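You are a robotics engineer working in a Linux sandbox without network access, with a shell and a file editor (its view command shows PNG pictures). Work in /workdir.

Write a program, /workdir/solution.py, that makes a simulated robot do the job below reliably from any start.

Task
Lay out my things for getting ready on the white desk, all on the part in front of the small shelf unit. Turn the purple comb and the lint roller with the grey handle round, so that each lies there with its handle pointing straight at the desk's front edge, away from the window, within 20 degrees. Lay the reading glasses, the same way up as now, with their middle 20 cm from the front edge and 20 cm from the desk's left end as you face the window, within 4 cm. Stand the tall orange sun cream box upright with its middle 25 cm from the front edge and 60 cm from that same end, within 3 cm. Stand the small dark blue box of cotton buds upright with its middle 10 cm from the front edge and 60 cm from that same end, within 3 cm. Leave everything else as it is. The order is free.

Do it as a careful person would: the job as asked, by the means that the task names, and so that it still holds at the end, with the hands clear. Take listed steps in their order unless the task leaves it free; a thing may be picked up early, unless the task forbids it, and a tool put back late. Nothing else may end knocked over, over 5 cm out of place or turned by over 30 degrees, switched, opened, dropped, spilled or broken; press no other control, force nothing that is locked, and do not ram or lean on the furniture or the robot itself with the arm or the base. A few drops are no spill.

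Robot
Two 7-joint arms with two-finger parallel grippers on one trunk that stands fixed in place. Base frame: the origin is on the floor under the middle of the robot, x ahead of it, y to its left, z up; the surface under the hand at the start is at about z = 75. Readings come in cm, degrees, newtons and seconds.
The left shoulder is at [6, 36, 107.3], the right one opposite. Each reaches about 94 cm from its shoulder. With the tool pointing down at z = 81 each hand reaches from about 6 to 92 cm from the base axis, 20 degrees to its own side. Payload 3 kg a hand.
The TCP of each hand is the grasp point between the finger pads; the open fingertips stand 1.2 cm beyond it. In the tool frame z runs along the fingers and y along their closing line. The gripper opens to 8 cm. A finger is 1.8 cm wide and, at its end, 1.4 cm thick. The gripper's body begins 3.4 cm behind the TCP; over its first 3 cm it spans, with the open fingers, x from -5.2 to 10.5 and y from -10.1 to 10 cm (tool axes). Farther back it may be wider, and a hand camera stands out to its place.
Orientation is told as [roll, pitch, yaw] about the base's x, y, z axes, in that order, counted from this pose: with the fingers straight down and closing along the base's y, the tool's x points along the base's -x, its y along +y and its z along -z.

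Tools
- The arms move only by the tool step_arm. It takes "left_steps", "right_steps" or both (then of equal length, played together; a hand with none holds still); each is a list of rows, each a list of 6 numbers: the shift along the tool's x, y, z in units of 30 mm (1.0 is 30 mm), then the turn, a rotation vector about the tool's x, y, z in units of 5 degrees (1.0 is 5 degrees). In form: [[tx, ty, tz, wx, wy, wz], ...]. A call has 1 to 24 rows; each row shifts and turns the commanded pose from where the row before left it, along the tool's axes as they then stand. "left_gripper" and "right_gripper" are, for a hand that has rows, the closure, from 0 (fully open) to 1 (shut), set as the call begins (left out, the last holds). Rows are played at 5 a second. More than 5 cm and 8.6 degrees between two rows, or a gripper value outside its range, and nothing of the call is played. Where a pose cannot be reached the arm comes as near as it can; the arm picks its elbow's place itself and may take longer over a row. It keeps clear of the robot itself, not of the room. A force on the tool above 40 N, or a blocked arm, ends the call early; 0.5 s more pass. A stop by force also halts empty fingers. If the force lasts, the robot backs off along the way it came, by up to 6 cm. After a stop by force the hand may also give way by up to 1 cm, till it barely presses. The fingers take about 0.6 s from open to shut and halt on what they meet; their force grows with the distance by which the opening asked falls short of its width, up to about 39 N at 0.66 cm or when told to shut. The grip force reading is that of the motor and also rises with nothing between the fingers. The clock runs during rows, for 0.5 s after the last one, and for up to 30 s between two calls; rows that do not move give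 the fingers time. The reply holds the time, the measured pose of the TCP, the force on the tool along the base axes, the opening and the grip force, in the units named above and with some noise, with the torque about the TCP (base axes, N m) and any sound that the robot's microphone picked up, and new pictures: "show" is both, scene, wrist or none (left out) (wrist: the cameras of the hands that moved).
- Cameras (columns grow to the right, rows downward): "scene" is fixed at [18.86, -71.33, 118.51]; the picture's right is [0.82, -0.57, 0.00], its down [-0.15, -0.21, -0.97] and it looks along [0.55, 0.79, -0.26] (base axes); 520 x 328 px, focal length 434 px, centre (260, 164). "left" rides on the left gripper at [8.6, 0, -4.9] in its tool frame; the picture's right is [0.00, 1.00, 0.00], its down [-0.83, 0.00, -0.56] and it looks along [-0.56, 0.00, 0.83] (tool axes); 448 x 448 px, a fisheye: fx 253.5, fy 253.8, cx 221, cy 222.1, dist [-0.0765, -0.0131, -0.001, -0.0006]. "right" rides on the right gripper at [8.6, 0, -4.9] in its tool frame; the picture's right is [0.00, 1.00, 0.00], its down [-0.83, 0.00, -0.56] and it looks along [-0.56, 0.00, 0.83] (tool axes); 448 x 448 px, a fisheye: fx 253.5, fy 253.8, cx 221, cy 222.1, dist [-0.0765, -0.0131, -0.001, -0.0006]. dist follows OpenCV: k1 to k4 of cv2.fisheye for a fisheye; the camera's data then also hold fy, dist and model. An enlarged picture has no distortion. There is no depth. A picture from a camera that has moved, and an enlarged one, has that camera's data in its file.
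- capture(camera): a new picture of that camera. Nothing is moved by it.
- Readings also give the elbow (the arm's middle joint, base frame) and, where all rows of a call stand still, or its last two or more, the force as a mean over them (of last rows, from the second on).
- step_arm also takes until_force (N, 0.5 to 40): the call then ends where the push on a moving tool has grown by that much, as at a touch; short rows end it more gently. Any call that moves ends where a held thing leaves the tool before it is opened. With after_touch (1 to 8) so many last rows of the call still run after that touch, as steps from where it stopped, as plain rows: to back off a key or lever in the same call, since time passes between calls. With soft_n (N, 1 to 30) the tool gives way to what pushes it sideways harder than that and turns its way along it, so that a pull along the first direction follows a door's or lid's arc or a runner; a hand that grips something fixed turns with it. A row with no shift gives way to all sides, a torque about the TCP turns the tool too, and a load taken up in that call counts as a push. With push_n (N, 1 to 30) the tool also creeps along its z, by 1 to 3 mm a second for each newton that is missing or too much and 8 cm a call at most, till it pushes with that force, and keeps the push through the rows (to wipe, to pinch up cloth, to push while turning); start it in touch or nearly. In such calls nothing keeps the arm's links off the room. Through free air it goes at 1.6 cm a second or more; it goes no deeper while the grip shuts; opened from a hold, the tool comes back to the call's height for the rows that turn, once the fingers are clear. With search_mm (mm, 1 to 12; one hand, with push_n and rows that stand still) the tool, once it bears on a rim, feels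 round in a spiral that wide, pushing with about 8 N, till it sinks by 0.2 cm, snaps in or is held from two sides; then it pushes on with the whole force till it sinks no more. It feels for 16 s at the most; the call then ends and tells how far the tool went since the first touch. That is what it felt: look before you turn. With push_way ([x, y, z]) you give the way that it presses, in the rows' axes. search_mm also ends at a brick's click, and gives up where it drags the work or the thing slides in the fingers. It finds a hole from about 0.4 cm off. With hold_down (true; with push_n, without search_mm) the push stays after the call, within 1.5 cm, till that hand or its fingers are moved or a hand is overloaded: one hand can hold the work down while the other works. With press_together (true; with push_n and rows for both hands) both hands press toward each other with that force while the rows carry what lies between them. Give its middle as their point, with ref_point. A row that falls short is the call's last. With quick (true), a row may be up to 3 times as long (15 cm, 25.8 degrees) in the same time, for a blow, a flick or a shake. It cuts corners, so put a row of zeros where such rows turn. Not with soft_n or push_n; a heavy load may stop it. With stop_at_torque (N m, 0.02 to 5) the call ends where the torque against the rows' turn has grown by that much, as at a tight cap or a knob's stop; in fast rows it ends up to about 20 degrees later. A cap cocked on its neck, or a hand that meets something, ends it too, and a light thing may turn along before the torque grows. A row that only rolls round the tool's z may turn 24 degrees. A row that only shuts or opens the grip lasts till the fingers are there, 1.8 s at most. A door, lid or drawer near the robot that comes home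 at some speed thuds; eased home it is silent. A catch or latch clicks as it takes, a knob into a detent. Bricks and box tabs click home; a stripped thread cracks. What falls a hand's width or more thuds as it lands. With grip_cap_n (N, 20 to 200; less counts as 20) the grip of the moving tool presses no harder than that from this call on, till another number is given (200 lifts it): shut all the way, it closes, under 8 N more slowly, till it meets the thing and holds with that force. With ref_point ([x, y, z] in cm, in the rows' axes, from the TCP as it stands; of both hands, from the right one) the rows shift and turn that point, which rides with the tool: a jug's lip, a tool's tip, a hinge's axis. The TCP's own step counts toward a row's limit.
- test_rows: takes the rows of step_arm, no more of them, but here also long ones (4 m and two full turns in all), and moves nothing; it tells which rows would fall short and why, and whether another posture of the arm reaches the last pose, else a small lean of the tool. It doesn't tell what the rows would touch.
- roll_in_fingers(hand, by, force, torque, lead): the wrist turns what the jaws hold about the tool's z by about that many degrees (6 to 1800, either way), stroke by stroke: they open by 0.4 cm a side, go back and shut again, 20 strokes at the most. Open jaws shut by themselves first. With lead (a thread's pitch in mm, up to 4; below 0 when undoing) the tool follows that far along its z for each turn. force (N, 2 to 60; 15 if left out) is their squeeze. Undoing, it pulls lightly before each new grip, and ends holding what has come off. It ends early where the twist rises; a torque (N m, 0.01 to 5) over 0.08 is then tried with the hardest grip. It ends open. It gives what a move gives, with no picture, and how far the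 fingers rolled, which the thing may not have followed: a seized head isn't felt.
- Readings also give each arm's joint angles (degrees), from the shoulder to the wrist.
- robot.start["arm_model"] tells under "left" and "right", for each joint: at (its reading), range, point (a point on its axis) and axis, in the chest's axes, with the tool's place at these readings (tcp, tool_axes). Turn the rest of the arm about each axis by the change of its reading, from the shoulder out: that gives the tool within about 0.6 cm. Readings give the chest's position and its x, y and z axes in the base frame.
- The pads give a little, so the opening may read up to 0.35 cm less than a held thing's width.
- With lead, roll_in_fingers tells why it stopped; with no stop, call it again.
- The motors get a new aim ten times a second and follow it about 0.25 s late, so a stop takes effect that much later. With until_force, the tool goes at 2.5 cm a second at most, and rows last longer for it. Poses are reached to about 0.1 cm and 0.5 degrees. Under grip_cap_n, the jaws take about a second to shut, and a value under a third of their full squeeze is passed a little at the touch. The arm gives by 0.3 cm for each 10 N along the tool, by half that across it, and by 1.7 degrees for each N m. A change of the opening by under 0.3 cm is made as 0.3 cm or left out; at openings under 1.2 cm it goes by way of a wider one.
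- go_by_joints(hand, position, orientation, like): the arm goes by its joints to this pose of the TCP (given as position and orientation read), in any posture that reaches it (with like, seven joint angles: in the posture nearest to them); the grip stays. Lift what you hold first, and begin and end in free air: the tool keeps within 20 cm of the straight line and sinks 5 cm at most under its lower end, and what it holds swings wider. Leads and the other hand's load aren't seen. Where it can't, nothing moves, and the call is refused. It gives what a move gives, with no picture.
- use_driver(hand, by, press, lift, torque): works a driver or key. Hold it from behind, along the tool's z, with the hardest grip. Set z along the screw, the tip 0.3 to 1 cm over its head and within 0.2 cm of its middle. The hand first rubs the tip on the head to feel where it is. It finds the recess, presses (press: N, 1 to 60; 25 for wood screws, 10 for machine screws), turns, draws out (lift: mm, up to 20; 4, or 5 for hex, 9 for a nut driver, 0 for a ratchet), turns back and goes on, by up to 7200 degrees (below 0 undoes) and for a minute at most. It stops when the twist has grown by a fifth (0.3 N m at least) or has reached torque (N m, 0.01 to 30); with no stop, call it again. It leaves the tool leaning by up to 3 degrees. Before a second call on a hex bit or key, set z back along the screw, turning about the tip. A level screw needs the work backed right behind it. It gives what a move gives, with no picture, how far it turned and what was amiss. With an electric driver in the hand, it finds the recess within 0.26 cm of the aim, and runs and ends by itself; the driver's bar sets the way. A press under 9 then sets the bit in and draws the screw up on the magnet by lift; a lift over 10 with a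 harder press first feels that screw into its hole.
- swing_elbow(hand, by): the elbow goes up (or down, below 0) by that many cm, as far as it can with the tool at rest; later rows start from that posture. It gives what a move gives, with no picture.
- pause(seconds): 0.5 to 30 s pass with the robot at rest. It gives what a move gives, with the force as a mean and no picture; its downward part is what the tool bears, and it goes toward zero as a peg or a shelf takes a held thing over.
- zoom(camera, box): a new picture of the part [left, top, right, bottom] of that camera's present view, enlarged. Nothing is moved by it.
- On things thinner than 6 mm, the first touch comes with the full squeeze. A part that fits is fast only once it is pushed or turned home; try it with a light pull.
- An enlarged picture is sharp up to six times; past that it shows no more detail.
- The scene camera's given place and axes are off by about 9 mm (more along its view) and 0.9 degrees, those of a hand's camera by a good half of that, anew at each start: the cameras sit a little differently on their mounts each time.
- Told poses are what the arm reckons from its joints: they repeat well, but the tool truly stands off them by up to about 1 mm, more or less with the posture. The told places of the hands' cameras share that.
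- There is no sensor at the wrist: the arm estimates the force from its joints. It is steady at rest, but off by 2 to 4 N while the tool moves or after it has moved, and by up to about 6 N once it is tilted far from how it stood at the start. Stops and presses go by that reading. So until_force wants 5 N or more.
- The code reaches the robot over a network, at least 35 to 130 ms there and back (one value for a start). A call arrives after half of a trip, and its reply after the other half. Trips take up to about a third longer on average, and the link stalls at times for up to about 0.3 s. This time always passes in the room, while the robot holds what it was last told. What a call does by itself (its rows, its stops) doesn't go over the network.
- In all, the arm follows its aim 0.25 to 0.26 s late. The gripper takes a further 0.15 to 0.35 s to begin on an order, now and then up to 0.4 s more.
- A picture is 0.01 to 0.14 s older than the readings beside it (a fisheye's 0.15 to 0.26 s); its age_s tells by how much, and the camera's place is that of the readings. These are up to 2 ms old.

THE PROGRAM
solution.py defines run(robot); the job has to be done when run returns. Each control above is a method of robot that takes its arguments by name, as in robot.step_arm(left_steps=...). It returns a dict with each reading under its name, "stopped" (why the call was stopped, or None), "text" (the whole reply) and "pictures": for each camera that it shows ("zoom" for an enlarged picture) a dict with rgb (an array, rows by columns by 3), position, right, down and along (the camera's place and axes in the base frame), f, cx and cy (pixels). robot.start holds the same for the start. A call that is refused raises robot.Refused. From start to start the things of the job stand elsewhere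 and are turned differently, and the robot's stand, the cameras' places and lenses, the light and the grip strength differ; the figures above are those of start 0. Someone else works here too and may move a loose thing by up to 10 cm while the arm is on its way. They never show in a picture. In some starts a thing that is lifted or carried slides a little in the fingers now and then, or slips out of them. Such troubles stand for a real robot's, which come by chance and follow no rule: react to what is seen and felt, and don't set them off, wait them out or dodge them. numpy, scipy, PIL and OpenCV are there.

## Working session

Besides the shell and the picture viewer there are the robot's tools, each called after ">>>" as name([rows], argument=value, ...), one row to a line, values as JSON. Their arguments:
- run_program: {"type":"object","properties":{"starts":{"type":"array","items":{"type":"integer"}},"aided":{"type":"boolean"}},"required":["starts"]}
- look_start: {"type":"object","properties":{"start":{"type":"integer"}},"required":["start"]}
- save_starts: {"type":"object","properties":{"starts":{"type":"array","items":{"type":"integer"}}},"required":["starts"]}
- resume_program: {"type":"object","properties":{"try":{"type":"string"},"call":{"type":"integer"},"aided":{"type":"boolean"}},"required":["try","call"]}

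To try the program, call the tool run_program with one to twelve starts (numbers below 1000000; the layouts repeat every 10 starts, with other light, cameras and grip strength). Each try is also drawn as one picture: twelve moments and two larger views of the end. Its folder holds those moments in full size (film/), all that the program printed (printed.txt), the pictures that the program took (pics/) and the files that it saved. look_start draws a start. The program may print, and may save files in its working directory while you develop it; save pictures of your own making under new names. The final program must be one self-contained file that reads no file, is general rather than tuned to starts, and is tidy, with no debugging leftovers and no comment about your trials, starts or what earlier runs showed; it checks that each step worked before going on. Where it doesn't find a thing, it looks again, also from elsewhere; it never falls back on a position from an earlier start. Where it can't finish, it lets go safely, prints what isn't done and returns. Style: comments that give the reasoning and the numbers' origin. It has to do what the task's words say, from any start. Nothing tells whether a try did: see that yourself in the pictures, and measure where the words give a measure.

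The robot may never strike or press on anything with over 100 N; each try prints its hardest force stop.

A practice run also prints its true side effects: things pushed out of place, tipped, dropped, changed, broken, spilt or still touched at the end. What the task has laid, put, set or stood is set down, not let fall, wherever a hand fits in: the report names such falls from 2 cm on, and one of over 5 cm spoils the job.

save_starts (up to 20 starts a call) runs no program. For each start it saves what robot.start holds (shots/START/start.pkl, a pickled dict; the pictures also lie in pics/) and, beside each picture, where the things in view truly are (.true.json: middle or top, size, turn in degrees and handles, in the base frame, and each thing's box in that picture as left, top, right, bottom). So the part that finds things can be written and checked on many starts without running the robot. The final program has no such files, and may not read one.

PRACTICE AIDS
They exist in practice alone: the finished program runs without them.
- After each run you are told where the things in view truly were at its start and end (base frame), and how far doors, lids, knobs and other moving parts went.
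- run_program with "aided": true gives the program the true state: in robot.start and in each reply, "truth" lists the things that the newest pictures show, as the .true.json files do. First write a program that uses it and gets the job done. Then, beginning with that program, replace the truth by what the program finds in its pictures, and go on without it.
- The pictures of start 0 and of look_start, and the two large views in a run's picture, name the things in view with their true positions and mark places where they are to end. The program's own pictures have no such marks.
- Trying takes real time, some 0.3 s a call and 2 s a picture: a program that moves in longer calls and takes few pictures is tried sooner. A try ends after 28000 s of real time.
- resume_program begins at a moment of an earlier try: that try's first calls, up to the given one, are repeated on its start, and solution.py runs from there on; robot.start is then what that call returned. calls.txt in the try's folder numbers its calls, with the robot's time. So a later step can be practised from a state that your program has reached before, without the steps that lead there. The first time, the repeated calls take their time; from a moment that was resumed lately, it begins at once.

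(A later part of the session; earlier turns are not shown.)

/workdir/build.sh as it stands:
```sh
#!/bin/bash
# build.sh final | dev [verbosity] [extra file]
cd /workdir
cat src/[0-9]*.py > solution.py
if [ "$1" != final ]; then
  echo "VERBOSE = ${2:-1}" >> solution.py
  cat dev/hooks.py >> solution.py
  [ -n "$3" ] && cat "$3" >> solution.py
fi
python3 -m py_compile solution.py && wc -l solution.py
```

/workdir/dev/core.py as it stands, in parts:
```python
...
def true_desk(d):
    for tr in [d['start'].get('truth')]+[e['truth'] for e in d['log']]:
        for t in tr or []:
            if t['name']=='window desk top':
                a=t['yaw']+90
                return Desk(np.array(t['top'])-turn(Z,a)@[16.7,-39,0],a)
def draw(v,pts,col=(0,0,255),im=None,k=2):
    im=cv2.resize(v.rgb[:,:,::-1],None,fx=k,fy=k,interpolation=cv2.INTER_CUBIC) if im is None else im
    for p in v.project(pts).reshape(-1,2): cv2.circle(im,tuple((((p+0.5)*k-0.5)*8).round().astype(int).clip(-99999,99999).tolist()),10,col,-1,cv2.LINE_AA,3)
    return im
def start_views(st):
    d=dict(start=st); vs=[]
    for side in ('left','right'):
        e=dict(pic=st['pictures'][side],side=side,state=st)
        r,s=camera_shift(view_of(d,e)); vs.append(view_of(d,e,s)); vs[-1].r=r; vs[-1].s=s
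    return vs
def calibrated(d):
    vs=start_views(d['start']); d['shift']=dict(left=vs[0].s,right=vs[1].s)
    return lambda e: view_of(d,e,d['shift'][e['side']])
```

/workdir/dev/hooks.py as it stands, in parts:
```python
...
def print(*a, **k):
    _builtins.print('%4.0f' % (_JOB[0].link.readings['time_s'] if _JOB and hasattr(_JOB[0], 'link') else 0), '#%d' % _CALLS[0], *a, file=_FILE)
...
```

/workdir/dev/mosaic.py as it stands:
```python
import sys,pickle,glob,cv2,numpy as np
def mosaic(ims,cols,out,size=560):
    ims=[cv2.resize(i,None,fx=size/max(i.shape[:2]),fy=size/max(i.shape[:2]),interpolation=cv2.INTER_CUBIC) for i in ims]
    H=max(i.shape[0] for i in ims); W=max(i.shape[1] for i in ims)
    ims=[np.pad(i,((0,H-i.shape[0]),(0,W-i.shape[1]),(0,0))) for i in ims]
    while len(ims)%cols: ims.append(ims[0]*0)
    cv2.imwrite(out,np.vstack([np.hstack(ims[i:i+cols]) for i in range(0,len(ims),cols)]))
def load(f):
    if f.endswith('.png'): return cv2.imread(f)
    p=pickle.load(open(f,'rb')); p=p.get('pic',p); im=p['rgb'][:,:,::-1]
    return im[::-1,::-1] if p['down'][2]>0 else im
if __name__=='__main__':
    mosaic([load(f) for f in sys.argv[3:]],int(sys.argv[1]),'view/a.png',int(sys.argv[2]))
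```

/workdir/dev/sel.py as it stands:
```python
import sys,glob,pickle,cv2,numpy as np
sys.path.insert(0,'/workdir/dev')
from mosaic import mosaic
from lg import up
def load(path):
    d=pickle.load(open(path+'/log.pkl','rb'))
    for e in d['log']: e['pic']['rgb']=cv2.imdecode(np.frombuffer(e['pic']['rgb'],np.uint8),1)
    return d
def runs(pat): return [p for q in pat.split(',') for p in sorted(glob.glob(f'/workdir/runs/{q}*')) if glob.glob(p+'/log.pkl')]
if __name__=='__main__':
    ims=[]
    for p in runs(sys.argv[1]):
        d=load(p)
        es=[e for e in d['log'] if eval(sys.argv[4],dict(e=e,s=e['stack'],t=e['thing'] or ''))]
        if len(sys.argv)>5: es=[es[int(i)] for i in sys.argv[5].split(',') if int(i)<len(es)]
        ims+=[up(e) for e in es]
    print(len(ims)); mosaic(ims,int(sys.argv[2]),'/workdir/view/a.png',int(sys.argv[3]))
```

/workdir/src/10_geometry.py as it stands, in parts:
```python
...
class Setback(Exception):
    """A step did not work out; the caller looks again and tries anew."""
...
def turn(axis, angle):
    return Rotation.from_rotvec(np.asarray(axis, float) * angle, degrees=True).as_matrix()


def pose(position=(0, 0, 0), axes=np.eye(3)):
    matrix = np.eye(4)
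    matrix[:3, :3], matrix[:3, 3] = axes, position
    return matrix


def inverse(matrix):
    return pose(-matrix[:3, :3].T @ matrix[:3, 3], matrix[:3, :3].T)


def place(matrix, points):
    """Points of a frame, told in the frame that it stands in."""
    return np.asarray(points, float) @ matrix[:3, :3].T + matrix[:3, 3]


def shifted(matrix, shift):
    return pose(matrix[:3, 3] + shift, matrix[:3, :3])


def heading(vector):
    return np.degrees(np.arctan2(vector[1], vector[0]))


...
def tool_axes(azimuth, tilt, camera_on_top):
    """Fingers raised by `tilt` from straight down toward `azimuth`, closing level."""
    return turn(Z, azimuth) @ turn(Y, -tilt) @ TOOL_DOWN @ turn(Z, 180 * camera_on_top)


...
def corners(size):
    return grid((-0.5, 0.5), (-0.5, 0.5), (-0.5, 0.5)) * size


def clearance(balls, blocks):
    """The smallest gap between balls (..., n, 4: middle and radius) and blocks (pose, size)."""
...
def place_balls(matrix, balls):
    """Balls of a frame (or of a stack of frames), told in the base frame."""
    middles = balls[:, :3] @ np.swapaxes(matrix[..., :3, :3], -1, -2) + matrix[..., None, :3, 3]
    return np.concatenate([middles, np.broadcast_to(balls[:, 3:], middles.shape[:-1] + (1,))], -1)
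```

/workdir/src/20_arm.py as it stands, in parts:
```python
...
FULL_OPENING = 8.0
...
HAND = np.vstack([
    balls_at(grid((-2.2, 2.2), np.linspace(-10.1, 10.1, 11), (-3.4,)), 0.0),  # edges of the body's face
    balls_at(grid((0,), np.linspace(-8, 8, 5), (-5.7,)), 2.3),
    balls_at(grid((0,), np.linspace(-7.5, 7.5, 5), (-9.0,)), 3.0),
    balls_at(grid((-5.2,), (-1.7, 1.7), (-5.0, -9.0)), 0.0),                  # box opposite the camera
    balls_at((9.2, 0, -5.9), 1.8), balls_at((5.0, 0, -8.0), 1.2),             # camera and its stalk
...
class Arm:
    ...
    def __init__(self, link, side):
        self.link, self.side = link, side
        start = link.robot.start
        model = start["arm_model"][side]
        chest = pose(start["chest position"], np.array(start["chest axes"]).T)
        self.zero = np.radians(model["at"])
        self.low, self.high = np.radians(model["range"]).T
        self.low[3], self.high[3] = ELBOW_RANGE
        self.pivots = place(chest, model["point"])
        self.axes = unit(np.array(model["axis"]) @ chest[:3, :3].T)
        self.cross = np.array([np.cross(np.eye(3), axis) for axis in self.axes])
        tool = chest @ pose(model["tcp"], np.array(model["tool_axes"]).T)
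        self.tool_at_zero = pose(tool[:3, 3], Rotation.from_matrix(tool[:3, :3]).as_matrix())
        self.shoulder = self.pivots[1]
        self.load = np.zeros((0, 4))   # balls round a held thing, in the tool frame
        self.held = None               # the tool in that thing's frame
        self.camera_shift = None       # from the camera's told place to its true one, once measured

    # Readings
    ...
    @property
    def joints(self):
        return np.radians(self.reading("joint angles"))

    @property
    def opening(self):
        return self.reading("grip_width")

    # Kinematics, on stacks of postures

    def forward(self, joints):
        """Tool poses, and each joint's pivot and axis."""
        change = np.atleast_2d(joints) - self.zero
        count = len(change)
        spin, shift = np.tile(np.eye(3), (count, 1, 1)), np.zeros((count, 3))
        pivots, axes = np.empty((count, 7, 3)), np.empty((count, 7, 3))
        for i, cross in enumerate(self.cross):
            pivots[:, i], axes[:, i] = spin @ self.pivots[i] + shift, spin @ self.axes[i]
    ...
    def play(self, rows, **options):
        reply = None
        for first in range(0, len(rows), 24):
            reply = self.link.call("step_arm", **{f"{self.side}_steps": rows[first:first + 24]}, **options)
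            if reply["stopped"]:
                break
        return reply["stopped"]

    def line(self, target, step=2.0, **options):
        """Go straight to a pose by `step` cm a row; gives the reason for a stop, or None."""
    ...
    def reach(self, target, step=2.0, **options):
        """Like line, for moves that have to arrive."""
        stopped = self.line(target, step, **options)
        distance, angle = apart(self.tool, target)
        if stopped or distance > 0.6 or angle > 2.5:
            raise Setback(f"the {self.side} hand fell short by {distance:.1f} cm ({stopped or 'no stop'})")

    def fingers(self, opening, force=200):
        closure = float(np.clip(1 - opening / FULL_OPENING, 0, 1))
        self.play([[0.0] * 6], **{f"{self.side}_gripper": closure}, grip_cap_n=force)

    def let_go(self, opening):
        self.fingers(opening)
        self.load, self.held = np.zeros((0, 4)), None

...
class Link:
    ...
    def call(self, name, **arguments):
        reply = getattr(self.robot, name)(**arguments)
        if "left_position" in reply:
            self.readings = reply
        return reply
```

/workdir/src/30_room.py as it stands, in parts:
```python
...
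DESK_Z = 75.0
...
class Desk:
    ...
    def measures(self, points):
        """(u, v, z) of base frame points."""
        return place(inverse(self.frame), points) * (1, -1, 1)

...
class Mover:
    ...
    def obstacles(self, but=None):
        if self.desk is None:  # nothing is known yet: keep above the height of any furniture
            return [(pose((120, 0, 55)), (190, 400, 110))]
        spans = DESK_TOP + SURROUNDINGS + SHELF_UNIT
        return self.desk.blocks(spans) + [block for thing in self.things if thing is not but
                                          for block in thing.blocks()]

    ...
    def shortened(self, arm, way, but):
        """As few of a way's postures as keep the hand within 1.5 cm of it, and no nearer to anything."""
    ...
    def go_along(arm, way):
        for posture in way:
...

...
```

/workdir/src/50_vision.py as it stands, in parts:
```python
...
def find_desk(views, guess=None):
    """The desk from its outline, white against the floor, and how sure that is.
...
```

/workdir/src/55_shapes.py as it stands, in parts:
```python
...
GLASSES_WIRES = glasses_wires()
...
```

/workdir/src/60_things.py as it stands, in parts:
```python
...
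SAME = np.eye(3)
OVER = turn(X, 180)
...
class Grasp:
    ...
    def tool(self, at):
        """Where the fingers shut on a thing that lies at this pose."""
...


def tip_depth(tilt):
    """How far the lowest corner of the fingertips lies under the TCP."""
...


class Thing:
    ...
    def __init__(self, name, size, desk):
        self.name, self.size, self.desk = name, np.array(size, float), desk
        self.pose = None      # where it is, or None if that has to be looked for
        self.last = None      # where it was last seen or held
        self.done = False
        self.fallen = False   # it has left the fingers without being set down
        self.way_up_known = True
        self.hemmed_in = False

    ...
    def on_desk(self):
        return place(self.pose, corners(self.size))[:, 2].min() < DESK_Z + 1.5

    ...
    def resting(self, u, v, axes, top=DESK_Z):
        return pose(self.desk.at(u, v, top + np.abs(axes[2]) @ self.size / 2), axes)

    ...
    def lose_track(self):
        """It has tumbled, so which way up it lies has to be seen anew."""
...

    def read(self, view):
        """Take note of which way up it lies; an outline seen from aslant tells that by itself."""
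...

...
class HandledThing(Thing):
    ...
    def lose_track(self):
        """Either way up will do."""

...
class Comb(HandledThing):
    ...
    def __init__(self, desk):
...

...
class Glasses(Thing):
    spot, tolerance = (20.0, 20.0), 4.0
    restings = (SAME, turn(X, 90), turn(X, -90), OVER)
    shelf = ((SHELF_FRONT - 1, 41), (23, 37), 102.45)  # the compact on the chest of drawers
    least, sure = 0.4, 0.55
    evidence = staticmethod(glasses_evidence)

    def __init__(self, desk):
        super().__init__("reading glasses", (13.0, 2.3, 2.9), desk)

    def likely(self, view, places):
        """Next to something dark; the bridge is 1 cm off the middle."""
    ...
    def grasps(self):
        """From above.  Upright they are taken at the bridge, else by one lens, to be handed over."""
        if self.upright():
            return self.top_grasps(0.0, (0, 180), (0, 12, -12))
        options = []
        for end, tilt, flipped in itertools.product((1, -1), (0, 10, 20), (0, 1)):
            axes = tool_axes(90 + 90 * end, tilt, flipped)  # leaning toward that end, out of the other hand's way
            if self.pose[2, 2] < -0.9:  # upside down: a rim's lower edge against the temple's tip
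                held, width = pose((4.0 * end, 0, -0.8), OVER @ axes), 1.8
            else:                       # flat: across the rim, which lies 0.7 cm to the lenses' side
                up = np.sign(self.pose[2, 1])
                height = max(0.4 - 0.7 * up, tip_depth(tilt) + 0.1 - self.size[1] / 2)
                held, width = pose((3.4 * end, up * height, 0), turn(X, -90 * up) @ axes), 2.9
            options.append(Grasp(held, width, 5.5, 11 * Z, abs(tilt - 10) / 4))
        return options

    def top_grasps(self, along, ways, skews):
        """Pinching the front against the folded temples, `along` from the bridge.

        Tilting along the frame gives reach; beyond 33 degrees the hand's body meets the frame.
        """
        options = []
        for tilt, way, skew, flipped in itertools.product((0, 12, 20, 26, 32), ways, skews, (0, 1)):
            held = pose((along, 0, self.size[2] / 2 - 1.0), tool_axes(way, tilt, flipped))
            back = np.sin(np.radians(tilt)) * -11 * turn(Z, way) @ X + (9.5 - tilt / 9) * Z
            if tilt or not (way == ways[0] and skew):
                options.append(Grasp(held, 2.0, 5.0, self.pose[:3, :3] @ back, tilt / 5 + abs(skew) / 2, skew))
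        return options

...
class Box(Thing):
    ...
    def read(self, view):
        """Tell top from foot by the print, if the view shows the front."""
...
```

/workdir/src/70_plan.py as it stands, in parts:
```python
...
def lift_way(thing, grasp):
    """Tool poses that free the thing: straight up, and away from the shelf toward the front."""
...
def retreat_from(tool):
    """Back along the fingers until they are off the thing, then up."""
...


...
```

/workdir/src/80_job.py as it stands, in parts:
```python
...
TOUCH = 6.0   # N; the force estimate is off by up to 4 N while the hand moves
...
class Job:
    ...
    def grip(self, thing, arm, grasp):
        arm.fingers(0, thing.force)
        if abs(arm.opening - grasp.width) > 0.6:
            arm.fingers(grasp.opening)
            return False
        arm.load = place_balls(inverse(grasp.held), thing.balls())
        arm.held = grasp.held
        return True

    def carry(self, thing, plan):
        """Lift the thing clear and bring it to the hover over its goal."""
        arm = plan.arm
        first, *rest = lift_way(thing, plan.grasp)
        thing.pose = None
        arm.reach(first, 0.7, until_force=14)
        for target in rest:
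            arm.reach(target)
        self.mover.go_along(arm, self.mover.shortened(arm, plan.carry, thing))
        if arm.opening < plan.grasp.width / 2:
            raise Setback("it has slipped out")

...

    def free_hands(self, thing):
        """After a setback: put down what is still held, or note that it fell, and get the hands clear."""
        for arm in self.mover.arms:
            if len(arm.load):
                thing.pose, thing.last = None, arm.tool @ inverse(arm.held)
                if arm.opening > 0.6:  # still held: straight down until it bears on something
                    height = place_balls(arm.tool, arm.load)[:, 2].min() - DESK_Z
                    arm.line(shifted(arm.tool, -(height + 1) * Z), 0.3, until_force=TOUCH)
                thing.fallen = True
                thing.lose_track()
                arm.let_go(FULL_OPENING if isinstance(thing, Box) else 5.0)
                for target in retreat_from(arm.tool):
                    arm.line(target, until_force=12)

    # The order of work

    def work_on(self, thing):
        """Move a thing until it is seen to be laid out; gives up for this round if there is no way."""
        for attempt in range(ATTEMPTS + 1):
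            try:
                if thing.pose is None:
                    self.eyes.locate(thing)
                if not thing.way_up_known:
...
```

View /workdir/view/a.png

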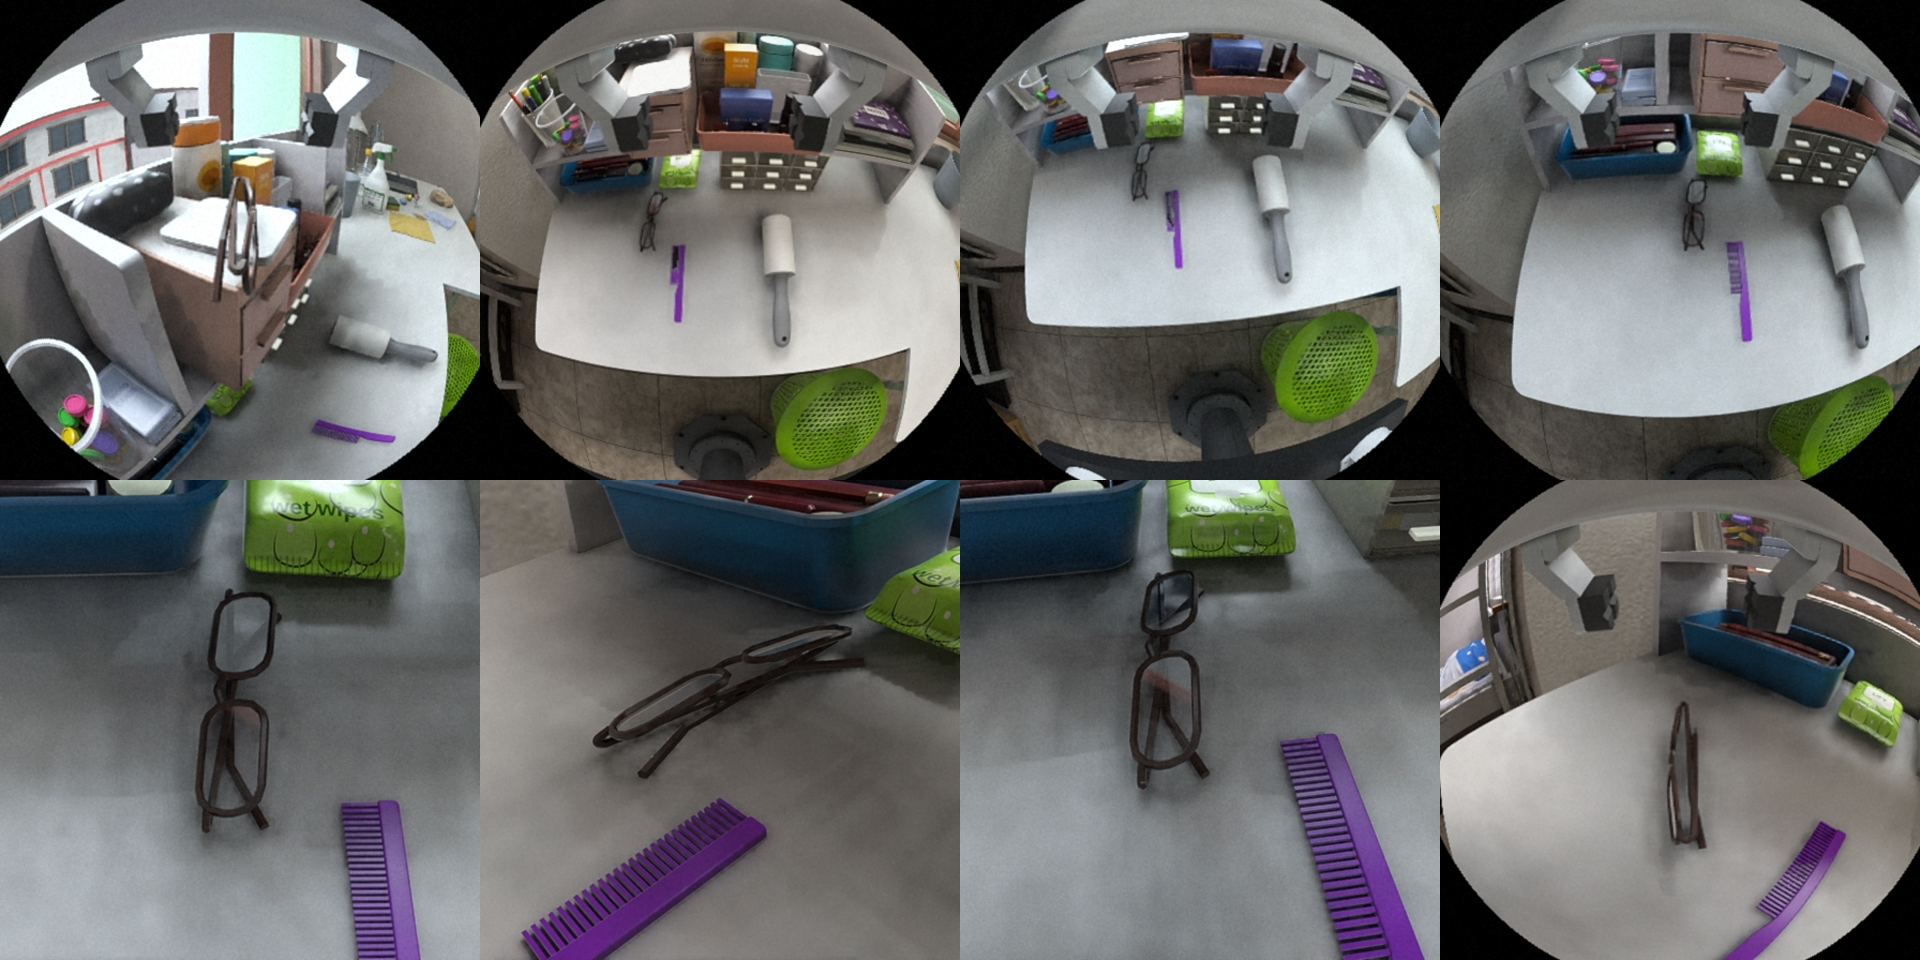

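```bash
cd /workdir && python3 - <<'E'
s=open('src/60_things.py').read()
s=s.replace('''        self.name, self.size, self.desk = name, np.array(size, float), desk
''','''        self.name, self.size, self.desk = name, np.array(size, float), desk
        self.hull = corners(self.size)  # the points that it can rest on
''')
s=s.replace("return place(self.pose, corners(self.size))[:, 2].min() < DESK_Z + 1.5","return place(self.pose, self.hull)[:, 2].min() < DESK_Z + 1.5")
s=s.replace("return pose(self.desk.at(u, v, top + np.abs(axes[2]) @ self.size / 2), axes)","return pose(self.desk.at(u, v, top - (self.hull @ axes[2]).min()), axes)")
s=s.replace("    restings = (SAME, turn(X, 90), turn(X, -90), OVER)\n","    restings = (SAME, turn(X, 92), turn(X, -100), turn(X, -145))  # on its rims, lenses, temples or brow\n")
s=s.replace('''        super().__init__("reading glasses", (13.0, 2.3, 2.9), desk)
''','''        super().__init__("reading glasses", (13.0, 2.3, 2.9), desk)
        self.hull = np.vstack([GLASSES_WIRES[0] + 0.13 * way for way in (Y, -Y, Z, -Z)])
''')
old=s[s.index("        options = []\n        for end, tilt, flipped in itertools.product((1, -1), (0, 10, 20)"):s.index("    def top_grasps")]
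new='''        options = []
        lying = turn(Z, -heading(self.pose[:3, 0])) @ self.pose[:3, :3]
        for end, tilt, flipped in itertools.product((1, -1), (0, 10, 20), (0, 1)):
            axes = tool_axes(90 + 90 * end, tilt, flipped)  # leaning toward that end, out of the other hand's way
            point = lying @ (3.4 * end, -0.7, 0) + 0.4 * Z  # across that lens's rim
            point[2] = max(point[2], DESK_Z + 0.1 + tip_depth(tilt) - self.pose[2, 3])
            width = np.ptp(self.hull[np.abs(self.hull[:, 0] - 3.4 * end) < 0.9] @ lying[1])
            held = pose(lying.T @ point, lying.T @ axes)
            options.append(Grasp(held, width, 5.5, 11 * Z, abs(tilt - 10) / 4))
        return options

'''
s=s.replace(old,new)
open('src/60_things.py','w').write(s)

s=open('src/20_arm.py').read()
s=s.replace('''        self.held = None               # the tool in that thing's frame
''','''        self.held = None               # the tool in that thing's frame
        self.held_width = 0.0
''')
s=s.replace('''    # Kinematics, on stacks of postures
''','''    def still_holds(self):
        return self.opening > 0.6 * self.held_width

    # Kinematics, on stacks of postures
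''')
open('src/20_arm.py','w').write(s)

s=open('src/80_job.py').read()
s=s.replace("        arm.held = grasp.held\n        return True","        arm.held, arm.held_width = grasp.held, arm.opening\n        return True")
s=s.replace("        if arm.opening < plan.grasp.width / 2:\n","        if not arm.still_holds():\n")
old=s[s.index("    def free_hands"):s.index("    # The order of work")]
new='''    def free_hands(self, thing):
        """After a setback: put down what is still held, or note that it fell, and get the hands clear."""
        for arm in self.mover.arms:
            if not len(arm.load):
                continue
            self.link.call("pause", seconds=1.0)  # emptied fingers take that long to shut
            thing.pose, thing.last, thing.fallen = None, arm.tool @ inverse(arm.held), True
            thing.lose_track()
            if arm.still_holds():  # straight down until it bears on something
                height = place_balls(arm.tool, arm.load)[:, 2].min() - DESK_Z
                arm.line(shifted(arm.tool, -(height + 1) * Z), 0.3, until_force=TOUCH)
                arm.let_go(min(FULL_OPENING, arm.held_width + 2.6))
            for target in retreat_from(arm.tool):  # shut fingers stay so until they are clear of what fell
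                arm.line(target, until_force=12)
            arm.let_go(FULL_OPENING)

'''
s=s.replace(old,new)
open('src/80_job.py','w').write(s)
E
cat > dev/drop.py <<'E'

# ---- drop test: lets each thing fall once on its way
import zlib as _zlib
_DROPPED = set()
_carry = Job.carry
DROP_THINGS = ('lint', 'purp', 'read', 'blue', 'oran')
def _dropping(self, thing, plan):
    if thing.name in _DROPPED or thing.name[:4] not in DROP_THINGS:
        return _carry(self, thing, plan)
    _DROPPED.add(thing.name)
    rng = np.random.default_rng(_zlib.crc32(self.eyes.start_pictures['left']['rgb'].tobytes() + thing.name.encode()))
    arm = plan.arm
    first, *rest = lift_way(thing, plan.grasp)
    thing.pose = None
    arm.reach(first, 0.7, until_force=14)
    for target in rest: arm.reach(target)
    k = rng.integers(0, len(plan.carry))
    if k: self.mover.go_along(arm, self.mover.shortened(arm, plan.carry[:k], thing))
    ahead = arm.forward(plan.carry[min(k + 1, len(plan.carry) - 1)])[0][0]
    low = place_balls(arm.tool, np.vstack([arm.load, HAND]))[:, 2].min() - DESK_Z
    if not isinstance(thing, HandledThing):
        at = arm.tool @ inverse(arm.held)
        axis = at[:3, 0] if rng.uniform() < 0.7 or isinstance(thing, Glasses) else at[:3, 1]
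        target = pose(arm.tool[:3, 3], turn(axis, rng.choice([-1, 1]) * rng.uniform(10, 35)) @ arm.tool[:3, :3])
        if clearance(place_balls(target, np.vstack([arm.load, HAND])), self.mover.obstacles(thing)) > 0.5:
            arm.line(target, until_force=10); ahead = shifted(arm.tool, 0.3 * (ahead[:3, 3] - arm.tool[:3, 3]) * (1, 1, 0))
    arm.line(ahead, 1.5, **{arm.side + '_gripper': float(np.clip(1 - (arm.opening + 1.5) / 8, 0, 1))})
    arm.play([[0.0] * 6] * 4)
    arm.fingers(0)
    raise Setback('TEST DROP %d/%d from %s' % (k, len(plan.carry), np.round(self.mover.desk.measures(arm.tool[:3, 3]))))
Job.carry = _dropping
E
./build.sh dev 1 dev/drop.py
```

```text
2026 solution.py
```

>>> run_program(starts=[40,41,42,43], aided=true)

```text
start 40: the program ran to its end; ended at 490 s after 319 calls; force stops 0; side effects: sun cream tipped; bud box tipped; bud box was dropped, not set down; sun cream was dropped, not set down; orange sun cream box was let fall 27 cm into its place; blue cotton bud box was let fall 18 cm into its place; picture: runs/015_start40/film.png
truly, at the start (base frame, cm): purple comb middle [63.9, 12.5, 75.2], turned -36.0 degrees; window desk top top [68.5, 5.0, 75.0], turned -90.0 degrees; lint roller middle [62.8, -6.5, 77.6], turned 115.0 degrees; reading glasses middle [85.2, 15.3, 103.9], turned -60.0 degrees; orange sun cream box middle [91.3, 2.3, 97.5], turned -90.0 degrees; blue cotton bud box middle [88.2, 1.4, 94.3], turned -90.0 degrees; white compact middle [87.5, 12.7, 102.1], turned -83.0 degrees; green game counter middle [86.2, 32.2, 95.0], turned -128.0 degrees; purple game counter middle [86.7, 30.3, 94.3], turned -77.0 degrees; upper pink drawer middle [89.1, 14.0, 96.8], slid to 0.0 (shut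 0.0, open 9.0)
truly, at the end (base frame, cm): purple comb middle [67.8, 12.7, 75.2], turned 180.0 degrees; window desk top top [68.5, 5.0, 75.0], turned -90.0 degrees; lint roller middle [68.1, -27.4, 77.6], turned 0.0 degrees; reading glasses middle [72.4, 23.9, 76.4], turned 0.0 degrees; orange sun cream box middle [78.6, 0.7, 76.4], turned 166.0 degrees; blue cotton bud box middle [86.5, 10.6, 78.2], turned 50.0 degrees
truly, parts that move: upper pink drawer slides from 0 (shut) to 90 (open) mm: 0 at the start, 0 to 0 on the way, 0 at the end; black hair clip jaw turns from 0 (shut) to 55 (open) degrees: -0 at the start, -0 to -0 on the way, -0 at the end; black hair clip jaw turns from 0 (shut) to 55 (open) degrees: -0 at the start, -0 to -0 on the way, -0 at the end; brown hair clip jaw turns from 0 (shut) to 55 (open) degrees: -0 at the start, -0 to -0 on the way, -0 at the end; top right organiser drawer slides from 0 (shut) to 85 (open) mm: 0 at the start, 0 to 0 on the way, 0 at the end; brown binder clip jaw turns from 0 (shut) to 35 (open) degrees: -0 at the start, -0 to -0 on the way, -0 at the end; black binder clip jaw turns from 0 (shut) to 35 (open) degrees: -0 at the start, -0 to -0 on the way, -0 at the end; lower pink drawer slides from 0 (shut) to 90 (open) mm: 0 at the start, 0 to 0 on the way, 0 at the end
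FAILED 0 deg (16,71), 0 deg (16,31), 0.6 cm, 36.3 cm tilt 90, 16.8 cm tilt 90 {'lint roller': 'TEST DROP 4/8 from [14. 47. 81.]', 'purple comb': 'TEST DROP 1/11 from [10. 37. 79.]', 'reading glasses': 'the left hand fell short by 0.0 cm (stop', 'blue box of cotton buds': 'there is no way to take it and put it do', 'orange sun cream box': 'there is no way to take it and put it do'} done [1, 1, 1, 0, 0]

start 41: the program ran to its end; ended at 825 s after 471 calls; force stops 0; side effects: none; picture: runs/015_start41/film.png
truly, at the start (base frame, cm): purple comb middle [45.8, 54.5, 75.2], turned -96.0 degrees; window desk top top [52.0, 52.0, 75.0], turned -45.0 degrees; lint roller middle [55.1, 46.7, 77.6], turned -135.0 degrees; reading glasses middle [56.5, 71.1, 103.9], turned -15.0 degrees; orange sun cream box middle [69.9, 66.2, 97.5], turned -45.0 degrees; blue cotton bud box middle [68.4, 63.3, 94.3], turned -45.0 degrees; white compact middle [59.9, 70.8, 102.1], turned -38.0 degrees; lotion cap middle [71.0, 72.2, 108.0], turned -45.0 degrees; upper pink drawer middle [60.1, 72.9, 96.8], slid to 0.0 (shut 0.0, open 9.0); blue cologne cap middle [74.7, 69.0, 104.7], turned -45.0 degrees; pink mini chest middle [61.2, 74.0, 95.9], turned -45.0 degrees; nail polish cap middle [73.5, 59.0, 96.6], turned -45.0 degrees; brown hair clip jaw middle [64.3, 64.4, 91.7], turned to -0.0 degrees (shut 0.0, open 55.0); spotted pouch middle [62.8, 79.4, 103.8]; black hair clip jaw middle [67.8, 61.0, 91.7], turned to -0.0 degrees (shut 0.0, open 55.0); teal powder cap middle [77.4, 65.6, 103.3], turned -45.0 degrees
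truly, at the end (base frame, cm): purple comb middle [45.8, 54.5, 75.2], turned -96.0 degrees; window desk top top [52.0, 52.0, 75.0], turned -45.0 degrees; lint roller middle [55.1, 46.7, 77.6], turned -135.0 degrees; reading glasses middle [56.5, 71.1, 103.9], turned -15.0 degrees; orange sun cream box middle [69.9, 66.2, 97.5], turned -45.0 degrees; blue cotton bud box middle [68.4, 63.3, 94.3], turned -45.0 degrees; white compact middle [59.9, 70.8, 102.1], turned -38.0 degrees; upper pink drawer middle [60.1, 72.9, 96.8], slid to 0.0 (shut 0.0, open 9.0)
truly, parts that move: upper pink drawer slides from 0 (shut) to 90 (open) mm: 0 at the start, 0 to 0 on the way, 0 at the end; brown hair clip jaw turns from 0 (shut) to 55 (open) degrees: -0 at the start, -0 to -0 on the way, -0 at the end; black hair clip jaw turns from 0 (shut) to 55 (open) degrees: -0 at the start, -0 to -0 on the way, -0 at the end; spray cleaner trigger turns from 0 (shut) to 20 (open) degrees: -0 at the start, -0 to -0 on the way, -0 at the end
FAILED -180 deg (15,45), 39 deg (14,33), 16.0 cm, 31.5 cm, 23.4 cm {'lint roller': 'there is no way to take it and put it do', 'purple comb': 'it is nowhere to be seen', 'reading glasses': 'it is nowhere to be seen', 'blue box of cotton buds': 'it is nowhere to be seen', 'orange sun cream box': 'it is nowhere to be seen'} done [0, 0, 0, 0, 0]

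start 42: the program ran to its end; ended at 584 s after 377 calls; force stops 0; side effects: sun cream tipped; sun cream was dropped, not set down; reading glasses was let fall 4 cm into its place; orange sun cream box was let fall 20 cm into its place; blue cotton bud box was let fall 5 cm into its place; picture: runs/015_start42/film.png
truly, at the start (base frame, cm): purple comb middle [70.4, 6.5, 75.2], turned -22.0 degrees; window desk top top [68.5, 0.0, 75.0], turned -90.0 degrees; lint roller middle [67.7, -3.4, 77.6], turned -163.0 degrees; reading glasses middle [85.2, 10.3, 103.9], turned -60.0 degrees; orange sun cream box middle [91.3, -2.7, 97.5], turned -90.0 degrees; blue cotton bud box middle [88.2, -3.6, 94.3], turned -90.0 degrees; white compact middle [87.4, 7.7, 102.1], turned -83.0 degrees; nail polish cap middle [88.7, -10.3, 96.6], turned -90.0 degrees; green game counter middle [86.2, 27.2, 95.0], turned -128.0 degrees
truly, at the end (base frame, cm): purple comb middle [67.9, 8.0, 75.2], turned -180.0 degrees; window desk top top [68.5, 0.0, 75.0], turned -90.0 degrees; lint roller middle [68.2, -1.1, 77.6], turned 0.0 degrees; reading glasses middle [71.7, 18.9, 76.4], turned -111.0 degrees; orange sun cream box middle [75.2, -18.9, 77.1], turned -117.0 degrees; blue cotton bud box middle [61.9, -21.1, 78.9], turned 45.0 degrees
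truly, parts that move: brown hair clip jaw turns from 0 (shut) to 55 (open) degrees: -0 at the start, -0 to -0 on the way, -0 at the end; upper pink drawer slides from 0 (shut) to 90 (open) mm: 0 at the start, 0 to 0 on the way, 0 at the end; black hair clip jaw turns from 0 (shut) to 55 (open) degrees: -0 at the start, -0 to -0 on the way, -0 at the end; black hair clip jaw turns from 0 (shut) to 55 (open) degrees: -0 at the start, -0 to -0 on the way, -0 at the end; black hair clip jaw turns from 0 (shut) to 55 (open) degrees: -0 at the start, -0 to -0 on the way, -0 at the end; lower pink drawer slides from 0 (shut) to 90 (open) mm: 0 at the start, 0 to 0 on the way, 0 at the end; top left organiser drawer slides from 0 (shut) to 85 (open) mm: 0 at the start, 0 to 0.2 on the way, 0.2 at the end; middle left organiser drawer slides from 0 (shut) to 85 (open) mm: 0 at the start, 0 to 0.3 on the way, 0.3 at the end
FAILED 0 deg (16,40), 0 deg (16,31), 0.1 cm, 0.1 cm, 2.6 cm tilt 90 {'lint roller': 'TEST DROP 6/11 from [15. 47. 81.]', 'purple comb': 'TEST DROP 6/11 from [16. 32. 79.]', 'reading glasses': 'TEST DROP 7/8 from [20. 21. 83.]', 'blue box of cotton buds': 'TEST DROP 6/8 from [11. 57. 90.]', 'orange sun cream box': 'there is no way to take it and put it do'} done [1, 1, 1, 1, 0]

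start 43: the program ran to its end; ended at 1068 s after 749 calls; force stops 0; side effects: sun cream tipped; picture: runs/015_start43/film.png
truly, at the start (base frame, cm): purple comb middle [57.9, 9.0, 75.2], turned -85.0 degrees; window desk top top [63.5, 0.0, 75.0], turned -90.0 degrees; lint roller middle [57.3, -9.7, 77.6], turned 28.0 degrees; reading glasses middle [80.2, 10.3, 103.9], turned -60.0 degrees; orange sun cream box middle [86.3, -2.7, 97.5], turned -90.0 degrees; blue cotton bud box middle [83.2, -3.6, 94.3], turned -90.0 degrees; white compact middle [82.4, 7.7, 102.1], turned -83.0 degrees; orange pencil middle [85.2, 34.7, 99.5], turned -90.0 degrees; purple game counter middle [81.7, 25.3, 94.3], turned -77.0 degrees; blue ballpoint pen middle [84.8, 31.6, 97.4], turned -90.0 degrees; clear plastic cup middle [83.3, 25.9, 95.0], turned -90.0 degrees; black ballpoint pen middle [86.4, 30.3, 97.9], turned -90.0 degrees; black ballpoint pen middle [84.7, 33.0, 96.8], turned -90.0 degrees; pink game counter middle [83.0, 24.2, 93.2], turned -82.0 degrees; yellow highlighter middle [87.1, 34.3, 97.9], turned -90.0 degrees; spotted pouch middle [90.6, 11.7, 103.8]
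truly, at the end (base frame, cm): purple comb middle [62.7, 31.2, 75.2], turned -180.0 degrees; window desk top top [63.5, 0.0, 75.0], turned -90.0 degrees; lint roller middle [63.1, -32.7, 77.6], turned 1.0 degrees; reading glasses middle [66.4, 19.0, 76.4], turned -134.0 degrees; orange sun cream box middle [58.4, 0.4, 77.1], turned -126.0 degrees; blue cotton bud box middle [55.0, -21.6, 78.9], turned -62.0 degrees
truly, parts that move: brown hair clip jaw turns from 0 (shut) to 55 (open) degrees: -0 at the start, -0 to -0 on the way, -0 at the end; upper pink drawer slides from 0 (shut) to 90 (open) mm: 0 at the start, 0 to 0 on the way, 0 at the end; black hair clip jaw turns from 0 (shut) to 55 (open) degrees: -0 at the start, -0 to -0 on the way, -0 at the end; black hair clip jaw turns from 0 (shut) to 55 (open) degrees: -0 at the start, -0 to -0 on the way, -0 at the end; lower pink drawer slides from 0 (shut) to 90 (open) mm: 0 at the start, 0 to 0 on the way, 0 at the end; black hair clip jaw turns from 0 (shut) to 55 (open) degrees: -0 at the start, -0 to -0 on the way, -0 at the end; bottom centre organiser drawer slides from 0 (shut) to 85 (open) mm: 0 at the start, 0 to 0 on the way, 0 at the end; top centre organiser drawer slides from 0 (shut) to 85 (open) mm: 0 at the start, 0 to 0 on the way, 0 at the end
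FAILED 1 deg (16,72), 0 deg (16,8), 0.4 cm, 1.9 cm, 25.2 cm tilt 90 {'lint roller': 'TEST DROP 0/2 from [14. 46. 81.]', 'purple comb': 'TEST DROP 2/7 from [13. 32. 79.]', 'reading glasses': 'TEST DROP 7/8 from [20. 21. 83.]', 'blue box of cotton buds': 'TEST DROP 5/8 from [11. 58. 87.]', 'orange sun cream box': 'the left arm refuses a move: it found no'} done [1, 1, 1, 1, 0]
```

```bash
cd /workdir && echo == 41; head -12 runs/015_start41/dev.txt | cut -c1-170; for i in 40 42; do echo == $i; grep -v "held\]" runs/015_start$i/dev.txt | cut -c1-150 | uniq | head -60; done; cat > dev/t18.py <<'E'
exec(open('/workdir/dev/core.py').read())
d=load(runs(sys.argv[1])[0]); vs=start_views(d['start']); td=true_desk(d)
r,dk=find_desk(vs); print([v.r for v in vs],[v.s for v in vs],r,td.measures(dk.at(0,0)),dk.azimuth-td.azimuth, find_desk(vs,td)[0])
ims=[]
V=calibrated(d)
for v in vs+[V(d['log'][0])]:
    L=lambda k:np.vstack([k.at(np.arange(0,25.),0),k.at(0,np.arange(0,79.)),k.at(-np.arange(0,27.),78.5)])
    ims.append(draw(v,L(dk),(0,0,255),draw(v,L(td),(0,255,0))))
mosaic(ims,3,'/workdir/view/a.png',560)
E
python3 dev/t18.py 015_start41
```

```text
== 41
   6 #4   find lint roller 0.68 [-1.4 84.8 77.5] up 1.0 err [  54.4 -114.1   -0.1] 89
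   6 #4   find purple comb None 
   6 #4 lint roller: there is no way to take it and put it down
  10 #7   find purple comb None 
  21 #13   find purple comb None 
  28 #18   find purple comb None 
  34 #22   find purple comb None 
  40 #26   find purple comb None 
  40 #26 purple comb: it is nowhere to be seen
  45 #30   find reading glas None 
  49 #33   find reading glas None 
  54 #36   find reading glas None 
== 40
   5 #3   plan lint roller left cost 0.8 goal [16.  46.  77.6] up 1.0  0.1s
  29 #16    [truth] purple comb [12.2 31.2 75.2] yaw -34.0 tilt 0 moved 0.1
  31 #18 lint roller: TEST DROP 4/8 from [14. 47. 81.]
  49 #28   plan lint roller left cost 1.6 goal [16.  46.  77.6] up 1.0  0.1s
  69 #39    [truth] lint roller [11.7 44.1 77.6] yaw 51.0 tilt 89 moved 0.2
  83 #49   plan purple comb left cost 1.6 goal [16.  31.  75.2] up 1.0  0.2s
  96 #58    [truth] purple comb [ 6.2 37.8 75.2] yaw -25.0 tilt 0 moved 9.0
 110 #66 purple comb: the fingers have missed it
 110 #66   plan purple comb left cost 0.2 goal [16.  31.  75.2] up 1.0  0.1s
 134 #82 purple comb: TEST DROP 1/11 from [10. 37. 79.]
 147 #91   plan purple comb left cost 1.0 goal [16.  31.  75.2] up 1.0  0.1s
 196 #122   plan reading glas left cost 7.4 goal [20.  20.  76.4] up 1.0  0.3s
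 202 #127   find reading glas 0.59 [ 33.7  29.  103.9] up 1.0 err [ 0.3 -0.5 -0. ] -2
 211 #131    [stop] step_arm stopped in row 5 (left hand): the held thing left the tool
 211 #131 reading glasses: the left hand fell short by 0.0 cm (stopped in row 5 (left hand): the held thing left the tool; the commanded pose is now t
 222 #139   find reading glas 0.46 [ 32.1  29.1 103.9] up 1.0 err [-0.6 -0.2  0. ] 1
 226 #141   find reading glas 0.47 [ 32.1  29.2 103.9] up 1.0 err [-0.6 -0.2  0. ] 1
 238 #146   plan reading glas left cost 4.1 goal [20.  20.  76.4] up 1.0  0.1s
 251 #153   find reading glas 0.45 [ 32.3  28.7 103.9] up 1.0 err [-0.4  0.3 -0. ] -6
 262 #156    [truth] reading glasses [ 32.6  29.1 104. ] yaw -47.0 tilt 1 moved 0.2
 284 #174   plan blue box of  left cost 2.0 goal [10.  60.  78.9] up 1.0  0.1s
 307 #190    [truth] lint roller [16.4 49.9 77.6] yaw 0.0 tilt 4 moved 3.9
 307 #190    [truth] blue cotton bud box [34.9 33.4 79.5] yaw 72.0 tilt 81 moved 25.4
 309 #191    [truth] lint roller [16.4 53.2 77.6] yaw 0.0 tilt 70 moved 3.3
 309 #191    [truth] blue cotton bud box [34.8 33.1 78.2] yaw 50.0 tilt 90 moved 1.3
 310 #192    [truth] lint roller [16.4 53.3 77.6] yaw 0.0 tilt 72 moved 0.1
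 310 #192 blue box of cotton buds: TEST DROP 0/8 from [ 23.  44. 104.]
 324 #200   find blue box of  0.84 [35.6 33.1 76.3] up 0.0 err [ 0.8 -0.  -1.9] -9
 327 #202   find blue box of  0.67 [35.6 33.1 76.3] up 0.0 err [ 0.8  0.  -1.9] -8
 334 #207   find blue box of  0.73 [35.2 33.1 76.3] up 0.0 err [ 0.5  0.1 -1.9] -2
 334 #207 blue box of cotton buds: there is no way to take it and put it down
 344 #214   plan orange sun c left cost 2.7 goal [25.  60.  82.1] up 1.0  0.2s
 372 #231    [truth] lint roller [16.5 61.4 77.6] yaw 0.0 tilt 108 moved 8.1
 372 #231    [truth] orange sun cream box [26.9 43.1 76.4] yaw 166.0 tilt 90 moved 28.4
 373 #232    [truth] lint roller [16.5 70.8 77.6] yaw 0.0 tilt 99 moved 9.4
 375 #233    [truth] lint roller [16.5 71.2 77.6] yaw 0.0 tilt 108 moved 0.4
 375 #233 orange sun cream box: TEST DROP 1/8 from [ 25.  45. 109.]
 401 #247 orange sun cream box: there is no way to take it and put it down
 409 #253   find lint roller None expected
 417 #261   find blue box of  0.69 [35.8 33.1 76.3] up -0.0 err [ 1.1  0.  -1.9] -5
 419 #263 blue box of cotton buds: there is no way to take it and put it down
 426 #267 orange sun cream box: there is no way to take it and put it down
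 438 #279   find blue box of  0.68 [35.9 33.  76.3] up -0.0 err [ 1.2  0.2 -1.9] -9
 441 #281 blue box of cotton buds: there is no way to take it and put it down
 448 #285 orange sun cream box: there is no way to take it and put it down
 460 #297   find blue box of  0.70 [36.  32.9 76.3] up -0.0 err [ 1.2  0.2 -1.9] -8
 462 #299 blue box of cotton buds: there is no way to take it and put it down
 469 #303 orange sun cream box: there is no way to take it and put it down
 477 #309   find lint roller 0.75 [16.1 71.5 77.5] up 1.0 err [-0.4 -0.3 -0.1] 1
 481 #315   find blue box of  0.68 [35.7 33.1 76.3] up -0.0 err [ 1.   0.  -1.9] -8
 490 #319 Not done: blue box of cotton buds (there is no way to take it and put it down)
 490 #319 Not done: orange sun cream box (there is no way to take it and put it down)
 490 #319 cpu 65 s FAILED 0 deg (16,71), 0 deg (16,31), 0.6 cm, 36.3 cm tilt 90, 16.8 cm tilt 90
== 42
   6 #3   plan lint roller right cost 2.8 goal [16.  48.5 77.6] up 1.0  0.2s
  34 #20 lint roller: TEST DROP 6/11 from [15. 47. 81.]
  48 #28   find lint roller 0.66 [15.8 47.1 77.5] up 1.0 err [-0.5  0.2 -0.1] 2
  51 #30   plan lint roller left cost 3.1 goal [16.  48.5 77.6] up 1.0  0.2s
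  89 #52   plan purple comb left cost 0.5 goal [16.  31.  75.2] up 1.0  0.1s
 116 #70 purple comb: TEST DROP 6/11 from [16. 32. 79.]
 136 #82   plan purple comb left cost 1.5 goal [16.  31.  75.2] up 1.0  0.1s
 189 #115   plan reading glas left cost 8.6 goal [20.  20.  76.5] up 1.0  0.4s
 214 #131 reading glasses: TEST DROP 7/8 from [20. 21. 83.]
 241 #146   plan reading glas left cost 2.0 goal [ 6. 39. 87.] up 0.5 handover 4.2s
 265 #154    [truth] reading glasses [18.9 22.3 76.1] yaw -62.0 tilt 94 moved 0.2
 318 #187   plan blue box of  left cost 1.9 goal [10.  60.  78.9] up 1.0  0.1s
 339 #201    [truth] blue cotton bud box [36.3 42.4 94.3] yaw -90.0 tilt 0 moved 0.2
 348 #206    [truth] blue cotton bud box [ 4.3 66.5 76.3] yaw -30.0 tilt 90 moved 17.2
 351 #208 blue box of cotton buds: TEST DROP 6/8 from [11. 57. 90.]
 365 #216   find blue box of  0.69 [ 4.2 66.4 76.3] up 0.0 err [-0.1  0.1  0. ] 0
 368 #218   find blue box of  0.67 [ 4.2 66.4 76.3] up 0.0 err [-0.1  0.1  0. ] 1
 380 #224   plan blue box of  right cost 4.0 goal [10.  60.  78.9] up 1.0  0.1s
 443 #267   plan orange sun c right cost 2.2 goal [25.  60.  82.1] up 1.0  0.3s
 474 #286    [truth] orange sun cream box [23.  58.5 77.4] yaw 63.0 tilt 90 moved 22.3
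 475 #287    [truth] orange sun cream box [23.4 57.9 77.1] yaw -117.0 tilt 90 moved 0.8
 477 #288 orange sun cream box: TEST DROP 3/7 from [ 25.  51. 103.]
 505 #303 orange sun cream box: there is no way to take it and put it down
 516 #314   find reading glas 0.45 [19.7 20.4 76.5] up 1.0 err [-0.3 -0.3  0.1] -1
 520 #318   plan lint roller right cost 17.5 goal [16.  40.  77.6] up 1.0  0.1s
 535 #328    [truth] lint roller [16.2 48.3 77.6] yaw -1.0 tilt 0 moved 0.2
 549 #338 orange sun cream box: there is no way to take it and put it down
 554 #345   find purple comb 1.00 [15.7 30.7 75.2] up 1.0 err [-0.4  0.2 -0. ] 1
 555 #347   find reading glas 0.44 [19.7 20.3 76.5] up 1.0 err [-0.3 -0.3  0.1] -1
 559 #351 orange sun cream box: there is no way to take it and put it down
 564 #357   find purple comb 1.00 [15.7 30.7 75.2] up 1.0 err [-0.4  0.2 -0. ] 0
 565 #359   find reading glas 0.44 [19.7 20.4 76.5] up 1.0 err [-0.4 -0.3  0.1] -1
 568 #363 orange sun cream box: there is no way to take it and put it down
 574 #369   find purple comb 1.00 [15.7 30.7 75.2] up 1.0 err [-0.4  0.2 -0. ] 0
 575 #371   find reading glas 0.44 [19.7 20.3 76.5] up 1.0 err [-0.3 -0.3  0.1] -1
 584 #377 Not done: orange sun cream box (there is no way to take it and put it down)
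 584 #377 cpu 63 s FAILED 0 deg (16,40), 0 deg (16,31), 0.1 cm, 0.1 cm, 2.6 cm tilt 90
[np.float64(0.8539859755587466), np.float64(0.7524730146312116)] [array([ 0.45, -0.16, -0.15]), array([ 0.03, -0.03,  0.92])] 0.9569186893376437 [-26.85  79.19  75.  ] 0.4468371291403699 0.9165580560763676
```

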